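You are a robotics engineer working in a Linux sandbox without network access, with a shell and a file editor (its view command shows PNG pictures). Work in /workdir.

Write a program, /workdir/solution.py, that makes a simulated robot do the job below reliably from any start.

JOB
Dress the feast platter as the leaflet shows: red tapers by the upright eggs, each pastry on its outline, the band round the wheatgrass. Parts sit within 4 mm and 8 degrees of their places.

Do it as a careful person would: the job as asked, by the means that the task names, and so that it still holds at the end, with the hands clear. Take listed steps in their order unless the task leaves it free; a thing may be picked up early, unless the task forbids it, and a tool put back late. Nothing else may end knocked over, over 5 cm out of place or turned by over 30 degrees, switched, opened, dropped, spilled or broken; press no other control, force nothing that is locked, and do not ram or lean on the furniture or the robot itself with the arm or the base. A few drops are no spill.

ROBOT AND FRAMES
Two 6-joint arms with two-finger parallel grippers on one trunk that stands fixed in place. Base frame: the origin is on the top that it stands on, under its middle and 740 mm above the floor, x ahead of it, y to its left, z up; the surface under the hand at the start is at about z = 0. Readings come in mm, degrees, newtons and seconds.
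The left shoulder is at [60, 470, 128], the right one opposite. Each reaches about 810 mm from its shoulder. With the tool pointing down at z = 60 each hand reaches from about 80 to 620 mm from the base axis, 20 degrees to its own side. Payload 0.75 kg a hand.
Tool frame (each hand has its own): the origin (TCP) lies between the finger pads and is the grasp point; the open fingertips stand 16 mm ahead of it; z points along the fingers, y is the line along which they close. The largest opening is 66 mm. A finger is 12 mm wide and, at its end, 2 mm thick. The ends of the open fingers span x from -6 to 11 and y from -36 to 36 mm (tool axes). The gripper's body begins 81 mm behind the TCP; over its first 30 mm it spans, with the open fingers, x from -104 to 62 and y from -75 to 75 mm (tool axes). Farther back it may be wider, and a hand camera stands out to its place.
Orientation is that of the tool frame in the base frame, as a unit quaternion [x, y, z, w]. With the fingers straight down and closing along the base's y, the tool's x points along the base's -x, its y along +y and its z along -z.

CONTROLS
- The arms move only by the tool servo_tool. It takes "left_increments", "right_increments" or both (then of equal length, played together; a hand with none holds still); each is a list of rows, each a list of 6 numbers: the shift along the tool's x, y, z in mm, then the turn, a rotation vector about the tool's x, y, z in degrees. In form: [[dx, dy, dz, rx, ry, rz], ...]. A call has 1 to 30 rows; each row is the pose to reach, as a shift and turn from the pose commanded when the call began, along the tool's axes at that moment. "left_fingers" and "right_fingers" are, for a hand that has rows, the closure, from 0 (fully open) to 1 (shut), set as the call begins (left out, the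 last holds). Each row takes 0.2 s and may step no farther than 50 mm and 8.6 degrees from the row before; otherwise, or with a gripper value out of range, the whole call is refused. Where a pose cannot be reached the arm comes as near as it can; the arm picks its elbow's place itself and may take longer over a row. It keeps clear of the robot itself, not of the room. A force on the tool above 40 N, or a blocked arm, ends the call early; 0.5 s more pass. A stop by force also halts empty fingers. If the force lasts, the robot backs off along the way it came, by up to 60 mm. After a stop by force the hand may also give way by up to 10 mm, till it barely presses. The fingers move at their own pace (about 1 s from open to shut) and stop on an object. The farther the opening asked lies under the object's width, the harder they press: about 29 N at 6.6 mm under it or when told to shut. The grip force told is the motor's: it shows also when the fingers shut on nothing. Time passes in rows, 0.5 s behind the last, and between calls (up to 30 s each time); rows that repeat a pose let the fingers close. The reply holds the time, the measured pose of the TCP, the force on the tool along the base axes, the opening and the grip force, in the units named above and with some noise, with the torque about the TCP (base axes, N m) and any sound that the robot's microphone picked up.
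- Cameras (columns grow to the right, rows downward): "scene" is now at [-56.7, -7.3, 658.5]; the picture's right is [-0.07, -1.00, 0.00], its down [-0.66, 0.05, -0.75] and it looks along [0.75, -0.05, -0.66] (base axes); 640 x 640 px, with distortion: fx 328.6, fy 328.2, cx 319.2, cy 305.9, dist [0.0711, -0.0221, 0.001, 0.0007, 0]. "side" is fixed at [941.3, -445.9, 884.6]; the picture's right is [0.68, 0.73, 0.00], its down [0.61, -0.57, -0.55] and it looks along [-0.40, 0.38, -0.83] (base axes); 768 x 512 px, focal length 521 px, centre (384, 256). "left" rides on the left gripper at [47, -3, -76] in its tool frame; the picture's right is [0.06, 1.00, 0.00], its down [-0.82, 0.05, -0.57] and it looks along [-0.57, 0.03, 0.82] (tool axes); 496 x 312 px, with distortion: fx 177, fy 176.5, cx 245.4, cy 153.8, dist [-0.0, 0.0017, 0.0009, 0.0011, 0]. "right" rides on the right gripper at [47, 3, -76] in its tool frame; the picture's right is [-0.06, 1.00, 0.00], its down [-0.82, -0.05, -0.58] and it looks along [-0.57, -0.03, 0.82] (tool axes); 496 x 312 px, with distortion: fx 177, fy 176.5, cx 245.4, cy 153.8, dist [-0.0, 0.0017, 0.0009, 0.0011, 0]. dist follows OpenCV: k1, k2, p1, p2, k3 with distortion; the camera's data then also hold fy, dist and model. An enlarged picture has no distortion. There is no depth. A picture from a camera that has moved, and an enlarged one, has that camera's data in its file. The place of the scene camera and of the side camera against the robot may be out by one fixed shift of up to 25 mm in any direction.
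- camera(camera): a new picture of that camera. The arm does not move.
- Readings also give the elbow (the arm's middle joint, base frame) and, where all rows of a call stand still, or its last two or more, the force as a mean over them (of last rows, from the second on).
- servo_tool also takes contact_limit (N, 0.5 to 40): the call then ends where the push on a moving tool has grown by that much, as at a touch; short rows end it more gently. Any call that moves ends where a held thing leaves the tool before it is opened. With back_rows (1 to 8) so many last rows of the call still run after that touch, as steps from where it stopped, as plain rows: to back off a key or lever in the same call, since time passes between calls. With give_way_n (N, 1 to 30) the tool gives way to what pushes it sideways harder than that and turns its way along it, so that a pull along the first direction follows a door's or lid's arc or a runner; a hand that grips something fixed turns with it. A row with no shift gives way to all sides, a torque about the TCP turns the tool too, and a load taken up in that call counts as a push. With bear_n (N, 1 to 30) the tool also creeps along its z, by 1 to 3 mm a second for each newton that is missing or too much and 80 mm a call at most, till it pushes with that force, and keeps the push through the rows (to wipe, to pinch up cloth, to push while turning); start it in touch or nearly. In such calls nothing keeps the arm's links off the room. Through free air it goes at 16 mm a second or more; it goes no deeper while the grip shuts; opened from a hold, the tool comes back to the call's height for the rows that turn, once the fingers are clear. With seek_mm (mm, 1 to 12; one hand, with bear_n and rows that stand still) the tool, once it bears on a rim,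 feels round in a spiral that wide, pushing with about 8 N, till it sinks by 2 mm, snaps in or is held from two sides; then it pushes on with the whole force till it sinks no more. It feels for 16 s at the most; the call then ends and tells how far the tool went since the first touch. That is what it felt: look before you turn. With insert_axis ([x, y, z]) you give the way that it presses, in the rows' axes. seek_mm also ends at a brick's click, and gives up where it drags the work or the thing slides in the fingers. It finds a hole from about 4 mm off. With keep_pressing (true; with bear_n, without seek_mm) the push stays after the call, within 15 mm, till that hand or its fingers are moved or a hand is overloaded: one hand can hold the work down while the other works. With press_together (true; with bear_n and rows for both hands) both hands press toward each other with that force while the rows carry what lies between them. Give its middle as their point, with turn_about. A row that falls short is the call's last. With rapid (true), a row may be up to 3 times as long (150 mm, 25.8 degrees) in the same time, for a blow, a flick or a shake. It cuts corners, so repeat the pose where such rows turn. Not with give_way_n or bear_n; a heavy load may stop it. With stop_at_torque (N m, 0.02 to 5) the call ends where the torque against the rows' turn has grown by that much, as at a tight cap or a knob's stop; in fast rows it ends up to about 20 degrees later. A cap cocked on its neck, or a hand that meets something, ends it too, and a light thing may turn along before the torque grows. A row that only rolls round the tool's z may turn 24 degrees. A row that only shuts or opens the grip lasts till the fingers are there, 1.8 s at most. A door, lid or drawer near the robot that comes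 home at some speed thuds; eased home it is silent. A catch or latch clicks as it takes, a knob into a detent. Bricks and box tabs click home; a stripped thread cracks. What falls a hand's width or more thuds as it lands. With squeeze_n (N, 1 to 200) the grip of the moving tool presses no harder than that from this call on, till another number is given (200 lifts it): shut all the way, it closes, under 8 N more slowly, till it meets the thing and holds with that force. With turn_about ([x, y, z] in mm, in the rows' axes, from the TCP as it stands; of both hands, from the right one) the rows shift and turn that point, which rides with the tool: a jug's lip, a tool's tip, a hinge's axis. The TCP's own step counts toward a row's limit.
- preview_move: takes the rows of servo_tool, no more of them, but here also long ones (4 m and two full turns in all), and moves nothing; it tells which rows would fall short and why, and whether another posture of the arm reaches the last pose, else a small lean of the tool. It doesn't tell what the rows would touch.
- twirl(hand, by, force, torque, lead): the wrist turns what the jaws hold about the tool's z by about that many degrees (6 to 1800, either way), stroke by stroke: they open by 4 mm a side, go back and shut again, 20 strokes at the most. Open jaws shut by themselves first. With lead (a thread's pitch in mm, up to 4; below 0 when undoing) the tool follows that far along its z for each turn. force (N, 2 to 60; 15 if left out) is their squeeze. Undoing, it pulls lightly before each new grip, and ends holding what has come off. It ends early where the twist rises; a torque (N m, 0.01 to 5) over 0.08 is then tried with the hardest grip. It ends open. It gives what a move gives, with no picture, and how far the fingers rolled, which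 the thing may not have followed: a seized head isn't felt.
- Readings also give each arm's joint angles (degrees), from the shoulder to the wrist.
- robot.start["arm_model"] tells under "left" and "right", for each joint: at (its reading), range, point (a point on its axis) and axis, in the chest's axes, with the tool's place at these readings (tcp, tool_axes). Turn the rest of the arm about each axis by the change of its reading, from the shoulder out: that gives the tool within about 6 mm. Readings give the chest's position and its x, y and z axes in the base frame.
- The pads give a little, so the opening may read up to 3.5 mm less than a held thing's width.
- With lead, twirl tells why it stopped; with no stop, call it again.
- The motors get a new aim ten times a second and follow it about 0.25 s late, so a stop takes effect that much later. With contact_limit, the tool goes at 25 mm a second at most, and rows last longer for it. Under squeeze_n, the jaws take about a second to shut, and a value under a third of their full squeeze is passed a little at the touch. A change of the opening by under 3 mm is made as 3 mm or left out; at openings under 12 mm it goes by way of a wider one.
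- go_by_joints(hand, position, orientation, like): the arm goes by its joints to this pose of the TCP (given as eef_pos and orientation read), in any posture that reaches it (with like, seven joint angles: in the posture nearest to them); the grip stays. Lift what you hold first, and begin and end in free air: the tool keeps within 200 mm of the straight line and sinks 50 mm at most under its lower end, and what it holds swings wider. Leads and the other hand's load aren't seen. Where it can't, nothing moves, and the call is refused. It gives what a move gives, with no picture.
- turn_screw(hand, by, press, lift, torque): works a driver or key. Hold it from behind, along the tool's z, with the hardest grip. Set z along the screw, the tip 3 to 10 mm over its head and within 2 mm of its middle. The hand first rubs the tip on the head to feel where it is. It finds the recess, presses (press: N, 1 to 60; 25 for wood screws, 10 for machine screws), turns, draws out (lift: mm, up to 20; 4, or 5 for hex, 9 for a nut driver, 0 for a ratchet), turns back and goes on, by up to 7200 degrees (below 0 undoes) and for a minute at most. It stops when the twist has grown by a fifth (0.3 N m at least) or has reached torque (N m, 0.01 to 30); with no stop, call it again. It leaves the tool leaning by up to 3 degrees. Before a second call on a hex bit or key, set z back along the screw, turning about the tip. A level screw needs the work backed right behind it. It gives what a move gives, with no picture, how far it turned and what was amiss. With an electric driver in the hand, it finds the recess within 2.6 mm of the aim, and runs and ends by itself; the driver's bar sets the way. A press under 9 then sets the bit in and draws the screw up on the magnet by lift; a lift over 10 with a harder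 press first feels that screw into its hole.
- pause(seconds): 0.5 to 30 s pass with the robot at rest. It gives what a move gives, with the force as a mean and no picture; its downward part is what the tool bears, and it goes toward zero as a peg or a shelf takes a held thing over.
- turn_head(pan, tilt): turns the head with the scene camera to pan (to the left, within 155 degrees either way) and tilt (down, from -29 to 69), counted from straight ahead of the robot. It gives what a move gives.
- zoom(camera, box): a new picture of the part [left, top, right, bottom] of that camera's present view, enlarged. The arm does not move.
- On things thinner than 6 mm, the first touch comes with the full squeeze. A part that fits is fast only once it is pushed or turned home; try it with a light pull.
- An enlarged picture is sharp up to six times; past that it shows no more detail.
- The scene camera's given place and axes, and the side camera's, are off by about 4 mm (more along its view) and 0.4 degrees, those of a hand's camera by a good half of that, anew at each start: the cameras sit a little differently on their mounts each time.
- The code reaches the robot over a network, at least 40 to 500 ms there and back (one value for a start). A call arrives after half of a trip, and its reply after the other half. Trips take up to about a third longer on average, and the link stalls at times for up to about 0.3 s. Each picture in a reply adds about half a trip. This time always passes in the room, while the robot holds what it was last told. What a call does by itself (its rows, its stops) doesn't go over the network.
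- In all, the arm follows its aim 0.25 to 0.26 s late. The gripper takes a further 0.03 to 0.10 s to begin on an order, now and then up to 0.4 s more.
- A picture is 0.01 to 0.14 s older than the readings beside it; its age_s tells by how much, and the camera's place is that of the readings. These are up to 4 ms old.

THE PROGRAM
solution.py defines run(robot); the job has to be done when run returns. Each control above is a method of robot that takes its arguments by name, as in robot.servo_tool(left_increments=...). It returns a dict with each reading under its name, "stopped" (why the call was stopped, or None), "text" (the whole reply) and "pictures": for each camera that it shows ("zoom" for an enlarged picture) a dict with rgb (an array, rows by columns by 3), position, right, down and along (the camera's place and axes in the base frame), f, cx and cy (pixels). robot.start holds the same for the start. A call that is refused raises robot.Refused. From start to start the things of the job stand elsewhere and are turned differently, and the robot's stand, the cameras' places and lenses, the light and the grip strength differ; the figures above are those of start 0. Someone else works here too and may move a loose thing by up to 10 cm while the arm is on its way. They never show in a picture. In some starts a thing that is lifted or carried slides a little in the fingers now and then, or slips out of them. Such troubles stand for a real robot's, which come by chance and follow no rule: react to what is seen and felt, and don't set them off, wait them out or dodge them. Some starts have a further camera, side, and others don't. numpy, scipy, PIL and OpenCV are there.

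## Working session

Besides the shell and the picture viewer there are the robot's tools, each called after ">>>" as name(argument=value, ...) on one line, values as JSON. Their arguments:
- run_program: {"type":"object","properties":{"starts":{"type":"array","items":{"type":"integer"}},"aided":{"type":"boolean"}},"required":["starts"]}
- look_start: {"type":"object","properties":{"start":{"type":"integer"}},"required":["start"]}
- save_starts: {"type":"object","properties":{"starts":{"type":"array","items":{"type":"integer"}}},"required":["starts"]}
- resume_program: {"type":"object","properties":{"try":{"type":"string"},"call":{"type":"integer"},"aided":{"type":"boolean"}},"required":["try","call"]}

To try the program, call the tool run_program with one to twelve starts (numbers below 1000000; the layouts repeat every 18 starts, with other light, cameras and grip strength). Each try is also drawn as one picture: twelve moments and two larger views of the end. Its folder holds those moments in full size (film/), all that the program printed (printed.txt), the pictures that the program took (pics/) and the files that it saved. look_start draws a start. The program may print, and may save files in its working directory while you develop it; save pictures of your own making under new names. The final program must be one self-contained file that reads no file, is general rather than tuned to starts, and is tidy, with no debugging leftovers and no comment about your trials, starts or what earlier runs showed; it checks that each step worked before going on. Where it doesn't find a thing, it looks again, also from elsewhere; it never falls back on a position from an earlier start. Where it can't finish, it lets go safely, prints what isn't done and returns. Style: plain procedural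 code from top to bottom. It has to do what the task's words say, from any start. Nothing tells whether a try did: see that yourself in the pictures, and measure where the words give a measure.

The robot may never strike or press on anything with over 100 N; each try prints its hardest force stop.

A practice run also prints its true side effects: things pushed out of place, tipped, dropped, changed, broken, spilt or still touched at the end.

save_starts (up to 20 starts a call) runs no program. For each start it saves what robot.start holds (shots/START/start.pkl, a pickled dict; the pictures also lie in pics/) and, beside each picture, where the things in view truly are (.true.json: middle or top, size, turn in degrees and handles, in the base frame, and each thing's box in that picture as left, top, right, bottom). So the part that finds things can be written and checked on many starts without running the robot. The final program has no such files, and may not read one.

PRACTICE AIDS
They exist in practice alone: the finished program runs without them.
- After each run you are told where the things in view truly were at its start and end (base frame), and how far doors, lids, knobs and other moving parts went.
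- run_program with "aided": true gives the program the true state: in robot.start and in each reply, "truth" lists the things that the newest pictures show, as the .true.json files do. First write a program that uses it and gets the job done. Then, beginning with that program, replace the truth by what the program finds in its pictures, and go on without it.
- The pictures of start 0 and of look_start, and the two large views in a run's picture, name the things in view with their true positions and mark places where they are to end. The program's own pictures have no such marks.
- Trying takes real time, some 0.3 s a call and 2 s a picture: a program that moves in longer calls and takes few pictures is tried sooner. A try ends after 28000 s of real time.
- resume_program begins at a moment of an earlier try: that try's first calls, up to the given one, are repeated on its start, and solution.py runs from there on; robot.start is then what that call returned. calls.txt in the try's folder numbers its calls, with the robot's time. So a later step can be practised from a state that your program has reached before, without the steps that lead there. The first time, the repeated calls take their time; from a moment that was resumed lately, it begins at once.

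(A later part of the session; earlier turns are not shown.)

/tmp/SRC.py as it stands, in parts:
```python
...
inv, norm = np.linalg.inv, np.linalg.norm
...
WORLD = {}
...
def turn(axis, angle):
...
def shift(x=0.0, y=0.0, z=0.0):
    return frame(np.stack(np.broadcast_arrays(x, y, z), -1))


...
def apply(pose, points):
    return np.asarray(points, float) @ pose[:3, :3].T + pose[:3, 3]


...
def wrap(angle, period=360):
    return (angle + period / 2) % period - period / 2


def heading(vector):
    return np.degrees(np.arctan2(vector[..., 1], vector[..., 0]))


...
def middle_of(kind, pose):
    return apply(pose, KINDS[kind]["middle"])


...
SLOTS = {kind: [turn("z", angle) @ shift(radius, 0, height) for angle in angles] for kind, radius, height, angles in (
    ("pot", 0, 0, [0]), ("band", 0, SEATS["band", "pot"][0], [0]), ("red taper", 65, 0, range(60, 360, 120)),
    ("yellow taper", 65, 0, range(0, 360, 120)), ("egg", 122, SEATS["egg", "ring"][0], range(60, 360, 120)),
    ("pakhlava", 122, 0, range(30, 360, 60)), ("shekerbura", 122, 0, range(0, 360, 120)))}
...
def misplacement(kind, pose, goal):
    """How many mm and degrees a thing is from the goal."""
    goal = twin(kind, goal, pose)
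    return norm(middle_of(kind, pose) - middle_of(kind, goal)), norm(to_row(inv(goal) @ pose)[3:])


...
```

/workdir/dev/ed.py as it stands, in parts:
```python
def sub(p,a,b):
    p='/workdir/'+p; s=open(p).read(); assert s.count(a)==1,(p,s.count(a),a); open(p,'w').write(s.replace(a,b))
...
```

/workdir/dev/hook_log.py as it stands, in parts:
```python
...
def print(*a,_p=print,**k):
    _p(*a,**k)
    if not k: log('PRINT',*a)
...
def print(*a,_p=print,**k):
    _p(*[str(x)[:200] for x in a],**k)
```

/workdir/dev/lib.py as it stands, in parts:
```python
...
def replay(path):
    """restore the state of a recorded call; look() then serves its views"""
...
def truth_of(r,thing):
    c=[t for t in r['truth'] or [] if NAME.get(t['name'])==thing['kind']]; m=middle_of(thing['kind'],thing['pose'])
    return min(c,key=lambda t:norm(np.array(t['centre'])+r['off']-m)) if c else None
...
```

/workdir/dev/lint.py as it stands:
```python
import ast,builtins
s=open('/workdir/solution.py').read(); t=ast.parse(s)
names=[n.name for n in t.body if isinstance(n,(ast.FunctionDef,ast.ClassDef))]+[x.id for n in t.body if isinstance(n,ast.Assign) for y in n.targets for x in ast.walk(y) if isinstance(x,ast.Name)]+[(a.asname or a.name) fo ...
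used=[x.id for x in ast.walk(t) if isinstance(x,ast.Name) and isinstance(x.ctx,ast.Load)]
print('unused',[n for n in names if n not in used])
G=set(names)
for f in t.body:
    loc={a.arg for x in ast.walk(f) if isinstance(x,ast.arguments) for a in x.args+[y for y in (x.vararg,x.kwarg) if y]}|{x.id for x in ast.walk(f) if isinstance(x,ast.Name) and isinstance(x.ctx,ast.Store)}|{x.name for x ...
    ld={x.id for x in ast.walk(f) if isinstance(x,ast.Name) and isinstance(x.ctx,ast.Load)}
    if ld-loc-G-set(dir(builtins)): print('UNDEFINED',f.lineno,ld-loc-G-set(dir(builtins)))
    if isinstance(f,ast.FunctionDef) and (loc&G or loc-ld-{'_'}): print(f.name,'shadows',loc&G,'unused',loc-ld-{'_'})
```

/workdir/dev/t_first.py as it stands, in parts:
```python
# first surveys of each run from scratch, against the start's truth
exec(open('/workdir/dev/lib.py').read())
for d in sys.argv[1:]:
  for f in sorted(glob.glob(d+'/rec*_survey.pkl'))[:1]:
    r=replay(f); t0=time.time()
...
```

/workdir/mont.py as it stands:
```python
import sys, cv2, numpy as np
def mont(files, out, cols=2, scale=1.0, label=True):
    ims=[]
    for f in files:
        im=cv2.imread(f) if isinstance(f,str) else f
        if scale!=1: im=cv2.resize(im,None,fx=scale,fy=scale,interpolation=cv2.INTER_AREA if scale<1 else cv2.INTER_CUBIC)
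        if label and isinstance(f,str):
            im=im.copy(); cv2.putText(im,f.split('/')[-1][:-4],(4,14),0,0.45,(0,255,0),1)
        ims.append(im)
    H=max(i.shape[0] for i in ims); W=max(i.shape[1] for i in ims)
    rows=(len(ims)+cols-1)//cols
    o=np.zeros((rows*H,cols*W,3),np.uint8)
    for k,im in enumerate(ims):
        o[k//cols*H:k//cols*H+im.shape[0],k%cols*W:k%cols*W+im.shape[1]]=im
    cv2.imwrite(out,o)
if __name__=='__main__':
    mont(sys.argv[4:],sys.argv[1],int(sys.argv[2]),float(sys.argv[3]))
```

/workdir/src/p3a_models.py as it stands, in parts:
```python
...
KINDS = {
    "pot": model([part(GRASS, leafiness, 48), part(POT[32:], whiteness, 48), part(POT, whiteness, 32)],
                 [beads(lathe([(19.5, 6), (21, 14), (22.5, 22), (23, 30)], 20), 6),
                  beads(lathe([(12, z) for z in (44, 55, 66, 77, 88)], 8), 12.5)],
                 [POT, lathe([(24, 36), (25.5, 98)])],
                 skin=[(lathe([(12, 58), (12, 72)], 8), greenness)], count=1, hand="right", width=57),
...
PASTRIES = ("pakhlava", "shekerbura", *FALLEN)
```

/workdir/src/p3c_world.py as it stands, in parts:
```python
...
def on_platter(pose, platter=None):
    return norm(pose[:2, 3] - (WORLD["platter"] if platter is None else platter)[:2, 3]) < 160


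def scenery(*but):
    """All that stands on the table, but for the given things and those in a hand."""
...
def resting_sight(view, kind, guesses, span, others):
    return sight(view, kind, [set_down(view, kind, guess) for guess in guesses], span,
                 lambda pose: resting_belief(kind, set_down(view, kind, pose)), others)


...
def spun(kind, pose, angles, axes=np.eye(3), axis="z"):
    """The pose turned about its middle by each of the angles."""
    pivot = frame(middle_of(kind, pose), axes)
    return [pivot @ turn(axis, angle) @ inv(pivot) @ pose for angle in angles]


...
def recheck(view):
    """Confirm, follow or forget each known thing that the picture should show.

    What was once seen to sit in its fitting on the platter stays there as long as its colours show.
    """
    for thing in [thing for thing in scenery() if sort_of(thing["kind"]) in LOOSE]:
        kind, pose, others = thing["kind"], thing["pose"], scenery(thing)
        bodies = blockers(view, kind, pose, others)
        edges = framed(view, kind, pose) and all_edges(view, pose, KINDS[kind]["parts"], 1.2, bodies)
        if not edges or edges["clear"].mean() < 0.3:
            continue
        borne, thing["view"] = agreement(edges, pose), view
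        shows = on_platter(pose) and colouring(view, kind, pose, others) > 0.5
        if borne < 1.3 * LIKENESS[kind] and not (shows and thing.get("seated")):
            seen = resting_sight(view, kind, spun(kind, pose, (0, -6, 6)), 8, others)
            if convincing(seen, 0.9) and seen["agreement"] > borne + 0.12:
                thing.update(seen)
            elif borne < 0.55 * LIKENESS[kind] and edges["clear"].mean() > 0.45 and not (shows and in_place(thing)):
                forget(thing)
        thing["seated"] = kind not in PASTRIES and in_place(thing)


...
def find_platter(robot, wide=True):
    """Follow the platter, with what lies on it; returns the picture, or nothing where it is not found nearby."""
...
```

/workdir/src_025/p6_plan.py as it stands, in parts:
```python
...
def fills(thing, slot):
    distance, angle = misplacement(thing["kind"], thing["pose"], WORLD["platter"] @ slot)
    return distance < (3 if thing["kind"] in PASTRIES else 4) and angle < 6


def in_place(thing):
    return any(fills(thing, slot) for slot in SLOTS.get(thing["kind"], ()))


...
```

```bash
cd /workdir; for d in runs/025_*; do grep "survey missing" $d/log.txt | tail -1 | sed 's/.*| //' | tr ' ' '\n' | paste - - | grep -E "pak|she|egg" | tr '\t\n' '  '; echo; done; grep -B6 "missed the platter" runs/025_*/log.txt | cut -c1-170; grep -n "def in_place" -A22 src/p6_plan.py
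```

```text
egg 0.3/0 egg 0.4/1 egg 0.4/2 pak 1.3/1 pak 1.0/2 pak 1.7/1 pak 0.4/1 pak 1.2/1 pak 0.9/1 she 0.9/0 she 1.4/1 she 0.3/1 
egg 0.8/0 egg 0.8/0 egg 0.3/0 pak 0.7/2 pak 2.4/2 pak 0.7/1 pak 0.9/1 pak 1.2/1 pak 0.7/0 she 0.9/0 she 0.9/0 she 1.5/1 
egg 0.6/0 egg 0.8/4 egg 0.4/2 pak 1.2/1 pak 0.7/1 pak 0.7/1 pak 0.9/2 pak 0.9/2 she 0.2/0 she 2.2/1 she 1.2/0 pak 1.3/3 
egg 0.4/1 egg 0.5/2 egg 0.5/3 pak 1.5/2 pak 0.8/1 pak 0.7/2 pak 0.9/2 pak 1.1/1 she 1.6/1 she 0.7/1 she 1.9/2 pak 1.0/2 
egg 0.2/1 egg 0.4/1 egg 0.4/2 pak 1.2/2 pak 1.8/1 pak 2.2/2 pak 1.5/2 pak 1.3/2 pak 1.5/2 she 1.8/2 she 2.2/1 she 1.8/2 
egg 0.3/1 egg 0.3/1 pak 0.5/1 pak 1.0/2 pak 1.1/2 pak 1.4/2 pak 1.2/1 pak 1.1/1 she 1.0/0 she 0.8/1 egg 0.7/0 she 1.2/0 
egg 0.4/1 egg 0.4/2 egg 0.3/2 pak 1.0/3 pak 1.0/2 pak 0.9/2 pak 1.3/2 pak 2.0/2 pak 1.7/2 she 1.1/0 she 0.9/0 she 0.7/0 
egg 0.3/1 egg 0.5/0 egg 0.2/0 pak 1.7/1 pak 1.5/2 pak 2.8/2 pak 2.2/4 pak 1.7/1 pak 1.3/1 she 0.2/0 she 0.7/2 she 0.4/0 
egg 0.2/1 egg 0.2/1 egg 0.4/1 pak 1.0/2 pak 1.0/2 pak 0.9/2 pak 1.8/1 pak 1.4/2 pak 1.4/2 she 0.8/1 she 0.8/0 she 1.9/1 
egg 0.1/1 egg 0.2/1 egg 0.4/0 pak 1.2/3 pak 2.1/2 pak 0.8/1 pak 1.2/3 pak 2.1/2 pak 0.9/3 she 0.7/1 she 1.1/0 she 1.0/0 
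egg 0.4/2 egg 0.6/0 egg 0.5/2 pak 1.0/1 pak 1.9/0 pak 1.1/1 pak 2.0/2 pak 1.9/1 pak 1.3/1 she 0.4/0 she 3.0/2 she 2.0/0 

runs/025_start363/log.txt- 608/241 1125s   fingers {'left': (0.0, 4.5, 16.7), 'right': (0.0, 4.7, 13.5)}
runs/025_start363/log.txt- 610/241 1132s   fingers {'left': (16.0, 15.5, 0.0), 'right': (16.0, 15.5, 0.0)}
runs/025_start363/log.txt- 612/242 1134s  stroke -60 got -58.6 centre [ 0.4 -0.5] [(150, 0), (286, 0)]
runs/025_start363/log.txt- 616/243 1146s   settle [-0.8 -0.2 -1.1] n 0 F [-1.2  2.5  1.7]
runs/025_start363/log.txt- 621/243 1152s   settle [0.9 0.7 2.9] n 5 F [-9.3 -4.1 -2.2]
runs/025_start363/log.txt- 622/243 1154s   fingers {'left': (0.0, 5.4, 16.8), 'right': (0.0, 0.0, 0.1)}
runs/025_start363/log.txt: 622/243 1154s PRINT Trouble: a hand missed the platter's rim
245:def in_place(thing):
246-    return any(fills(thing, slot) for slot in SLOTS.get(thing["kind"], ()))
247-
248-
249-def open_slots(kinds):
250-    return [(kind, slot) for kind in kinds for slot in SLOTS.get(kind, ())
251-            if not any(thing["kind"] == kind and fills(thing, slot) for thing in WORLD["things"])]
252-
253-
254-def next_step():
255-    """The kinds of the first step that is neither done nor given up."""
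256-    return next((kinds for kinds in STEPS if open_slots(kinds) and kinds not in WORLD["abandoned"]), ())
```

```bash
cd /workdir; grep -n "def fills" -B22 -A12 src/p6_plan.py; grep -n "^HANDLING" -A16 src/p6_plan.py; grep -n "PATIENCE" src/p6_plan.py; grep -h "PRINT" runs/025_*/log.txt | sed 's/.*PRINT//' | sort | uniq -c; grep -B5 "PRINT Trouble" runs/025_start376/log.txt | cut -c1-150; grep -h "lower" runs/025_*/log.txt | awk '{print $0}' | grep -E "lower (1|2|3|0)\.?[0-9]? True" | tail -12 | cut -c1-100
```

```text
218-
219-STEPS = (("pot",), ("band",), ("red taper", "yellow taper"), ("egg",), ("pakhlava",), ("shekerbura",))
220-PATIENCE = 8
221-SLOTS = {kind: [turn("z", angle) @ shift(radius, 0, height) for angle in angles] for kind, radius, height, angles in (
222-    ("pot", 0, 0, [0]), ("band", 0, SEATS["band", "pot"][0], [0]), ("red taper", 65, 0, range(60, 360, 120)),
223-    ("yellow taper", 65, 0, range(0, 360, 120)), ("egg", 122, SEATS["egg", "ring"][0], range(60, 360, 120)),
224-    ("pakhlava", 122, 0, range(30, 360, 60)), ("shekerbura", 122, 0, range(0, 360, 120)))}
225-
226-
227-def twin(kind, goal, pose):
228-    """Of the poses that look the same as the goal, the one nearest to the pose."""
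229-    between = (inv(goal) @ pose)[:2, :2]
230-    yaw = np.degrees(np.arctan2(between[1, 0] - between[0, 1], between[0, 0] + between[1, 1]))
231-    return goal @ turn("z", yaw - (wrap(yaw, 360 / len(HANDLING[kind]["spins"])) if kind in PASTRIES else 0))
232-
233-
234-def misplacement(kind, pose, goal):
235-    """How many mm and degrees a thing is from the goal."""
236-    goal = twin(kind, goal, pose)
237-    return norm(middle_of(kind, pose) - middle_of(kind, goal)), norm(to_row(inv(goal) @ pose)[3:])
238-
239-
240:def fills(thing, slot):
241-    distance, angle = misplacement(thing["kind"], thing["pose"], WORLD["platter"] @ slot)
242-    return distance < (3 if thing["kind"] in PASTRIES else 4) and angle < 6
243-
244-
245-def in_place(thing):
246-    return any(fills(thing, slot) for slot in SLOTS.get(thing["kind"], ()))
247-
248-
249-def open_slots(kinds):
250-    return [(kind, slot) for kind in kinds for slot in SLOTS.get(kind, ())
251-            if not any(thing["kind"] == kind and fills(thing, slot) for thing in WORLD["things"])]
252-
44:HANDLING = {
45-    "pot": handling([(grip((0, 0, 24), 0, pitch), 0) for pitch in range(-100, 101, 5)], 15, 9, 88, (28, 12, 3.5)),
46-    "band": handling(low_grips((0, 0), [0], 3.8)[2:-2], 15, 3, 80, (80, 69, 2.5)),
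47-    "red taper": TAPER_HANDLING,
48-    "yellow taper": TAPER_HANDLING,
49-    "egg": handling([(grip((0, 0, 25.5), 0, pitch, roll), abs(roll) / 40) for roll in (0, -25, 25, -50, 50)
50-                     for pitch in range(-160, 161, 20 if roll else 5)], 15, 7, 45, (27, 16, 3)),
51-    "pakhlava": handling(low_grips((0, 0), (-31, 31), 4.2, 20) + low_grips((0, 0), (-31, 31), 8.5, 10, 1)
52-                         + low_grips((0, 0), (-45, 45), 4.2, 15, 3), 180),
53-    "shekerbura": handling(low_grips((2.8, 0), (-90, 90), 4, 20) + low_grips((2.8, 0), (-90, 90), 8.5, 0, 1)
54-                           + lifting(skewed_grips((-30, -15, 15, 30), 4, 10)), 360),
55-    "upturned shekerbura": handling(low_grips((0, 0), (-90, 90), 11, 10), 360, heights=(23, 2)),
56-    **dict.fromkeys(list(FALLEN)[:2], handling(low_grips((0, 0), (0, 180), 23.5, 5), 360, heights=(23, 2))),
57-}
58-TWISTS = {"pakhlava": handling(low_grips((0, 0), (-59, -45, -31, 31, 45, 59), 4, 20, 0, 54)
59-                               + low_grips((0, 0), (-59, -45, -31, 31, 45, 59), 11, 5, 1, 54), 180),
60-          "shekerbura": handling(skewed_grips((-45, -30, 30, 45), 4, 15)
220:PATIENCE = 8
      1  Not done: nothing was put on the platter.
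     11  The platter is dressed.
      1  Trouble: a hand did not get to the platter's rim
      1  Trouble: a hand missed the platter's rim
      1  Trouble: the egg slipped out
      3  Trouble: the left arm could not be calibrated
      1  Trouble: the pakhlava is not as it seemed
      6  Trouble: the pot is not as it seemed
      2  Trouble: the red taper is not as it seemed
      1  Trouble: the shekerbura is not as it seemed
      1  Trouble: the shekerbura slipped out
      1  Trouble: the yellow taper is not as it seemed
 356/142  574s   fingers {'right': (61.0, 61.5, 0.1)}
 360/144  581s survey missing {} | pot 0.8/0 red 0.4/0 red 0.7/1 red 0.6/1 yel 1.0/1 yel 0.9/1 yel 0.7/0 ban 0.6/0 egg 0.6/0 egg 0.5/2
 360/144  581s ADVANCE ('egg',) doubt 0.0
 369/145  604s   settle [ 1.8 -1.8  7.3] n 5 F [-9.3  6.9 -1.6]
 369/145  604s   settle [ 0.6  0.5 -0.2] n 0 F [1.4 0.8 2.9]
 369/145  604s PRINT Trouble: a hand did not get to the platter's rim
 449/171  751s   lower 3 True [-0.1  0.1 -0.9] 0.3 deg
 481/182  797s   lower 1.5 True [-0.7  0.4 -0.1] 0.4 deg
 509/192  839s   lower 1.5 True [ 1.1  0.4 -0.3] 0.7 deg
 541/202  884s   lower 1.5 True [ 1.3 -0.6  3.8] 0.6 deg
 609/223 1036s   lower 1.5 True [-0.8 -0.7 -0.4] 0.1 deg
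 633/233 1080s   lower 1.5 True [-0.5  0.3  0.4] 0.3 deg
 692/254 1150s   lower 1.5 True [ 0.1  0.8 -0.4] 0.1 deg
 754/273 1272s   lower 1.5 True [-0.6  0.6 -1.1] 0.2 deg
 784/284 1317s   lower 1.5 True [-0.1 -0.4 -0.3] 0.4 deg
 847/307 1447s   lower 1.5 True [ 0.  -0.4  0.8] 0.3 deg
 873/317 1485s   lower 1.5 True [-0.4  0.3 -1.6] 0.3 deg
 918/334 1540s   lower 1.5 True [ 0.7 -0.1  1.4] 0.2 deg
```

```bash
cd /workdir; cat > dev/t_bias.py <<'E'
exec(open('/workdir/dev/lib.py').read())
np.set_printoptions(precision=2)
A={'pakhlava':[],'shekerbura':[]}; TR=[]
for d in sys.argv[1:]:
    r=replay(sorted(glob.glob(d+'/rec*_survey.pkl'))[-1]); v=find_platter(None); P=WORLD['platter']
    tp=[t for t in r['truth'] if 'platter' in t['name']][0]
    # true platter pose from rounded truth, refined by the things in fittings
    yaw=heading(P[:3,0])+wrap(tp['yaw']-90-heading(P[:3,0]),60); TP=shift(*tp['centre'][:2],5)@turn('z',yaw)
    for t in WORLD['things']:
        if t['kind'] in A and on_platter(t['pose']):
            k=t['kind']; s=resting_sight(v,k,spun(k,t['pose'],(0,-6,6)),5,scenery(t)); slot=min(SLOTS[k],key=lambda x:misplacement(k,t['pose'],P@x)[0])
            e=lambda T:np.r_[apply(inv(P@slot),middle_of(k,T))[:2]-KINDS[k]['middle'][:2],wrap(heading((inv(P@slot)@T)[:3,0]),180)]
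            A[k].append(np.r_[e(t['pose']),e(s['pose'])])
            tr=truth_of(r,t)
            if tr and k=='pakhlava':
                te=np.r_[apply(inv(TP@slot),tr['centre'])[:2],wrap(tr['yaw']-heading((TP@slot)[:3,0]),90)]
                if norm(te[:2])<15: TR.append(np.r_[te,e(t['pose'])-te,e(s['pose'])-te])
for k,a in A.items():
    a=np.array(a); print(k,len(a),'kept|refit mean',a.mean(0),'sd',a.std(0),'max',norm(a[:,:2],axis=1).max().round(1),np.sort(norm(a[:,3:5],axis=1))[-4:])
a=np.array(TR); print('truth|kept-truth|refit-truth',len(a),a.mean(0),a.std(0))
E
python3 dev/t_bias.py runs/025_start3{6*,70,71,73,74,75,76}
```

```text
pakhlava 66 kept|refit mean [ 0.48 -0.12  0.27  0.6   0.02  0.3 ] sd [0.71 0.8  0.88 0.79 0.9  1.01] max 2.7 [2.08 2.1  2.33 2.7 ]
shekerbura 33 kept|refit mean [ 0.03 -0.51  0.13 -0.11 -0.31  0.16] sd [0.7  1.11 0.7  0.7  1.15 0.85] max 2.9 [1.96 2.15 2.22 3.35]
truth|kept-truth|refit-truth 44 [ 0.67 -0.08  0.07 -0.15 -0.08  0.18  0.02 -0.03  0.1 ] [0.8  1.15 0.84 0.52 0.91 0.78 0.49 0.88 0.67]
```

```bash
cd /workdir; python3 - <<'E'
import sys; sys.path.insert(0,'dev')
from ed import *
sub('src/p6_plan.py','''def fills(thing, slot):
    distance, angle = misplacement(thing["kind"], thing["pose"], WORLD["platter"] @ slot)
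    return distance < (3 if thing["kind"] in PASTRIES else 4) and angle < 6
''','''def fills(thing, slot):
    """Whether the thing is in the slot; a pastry is judged more strictly until it has once been seen to be."""
    distance, angle = misplacement(thing["kind"], thing["pose"], WORLD["platter"] @ slot)
    return distance < (4 if thing["kind"] not in PASTRIES else 3.3 if thing.get("seated") else 2.7) and angle < 6
''')
sub('src/p3c_world.py','''not (shows and thing.get("seated")):''','''not (shows and thing.get("seated") and kind not in PASTRIES):''')
sub('src/p3c_world.py','''thing["seated"] = kind not in PASTRIES and in_place(thing)''','''thing["seated"] = in_place(thing)''')
E
grep -n seated src/*.py; ./build.sh; python3 dev/lint.py; ./build.sh hook_log; rm -rf src_026; cp -r src src_026; rm -rf runs/024_*/pics
```

```text
src/p3c_world.py:267:        if borne < 1.3 * LIKENESS[kind] and not (shows and thing.get("seated") and kind not in PASTRIES):
src/p3c_world.py:273:        thing["seated"] = in_place(thing)
src/p6_plan.py:243:    return distance < (4 if thing["kind"] not in PASTRIES else 3.3 if thing.get("seated") else 2.7) and angle < 6
src/p7_act.py:246:    move, thing["seated"] = planned(hand, thing, slots), False
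2231 solution.py
unused ['run']
2340 solution.py
```

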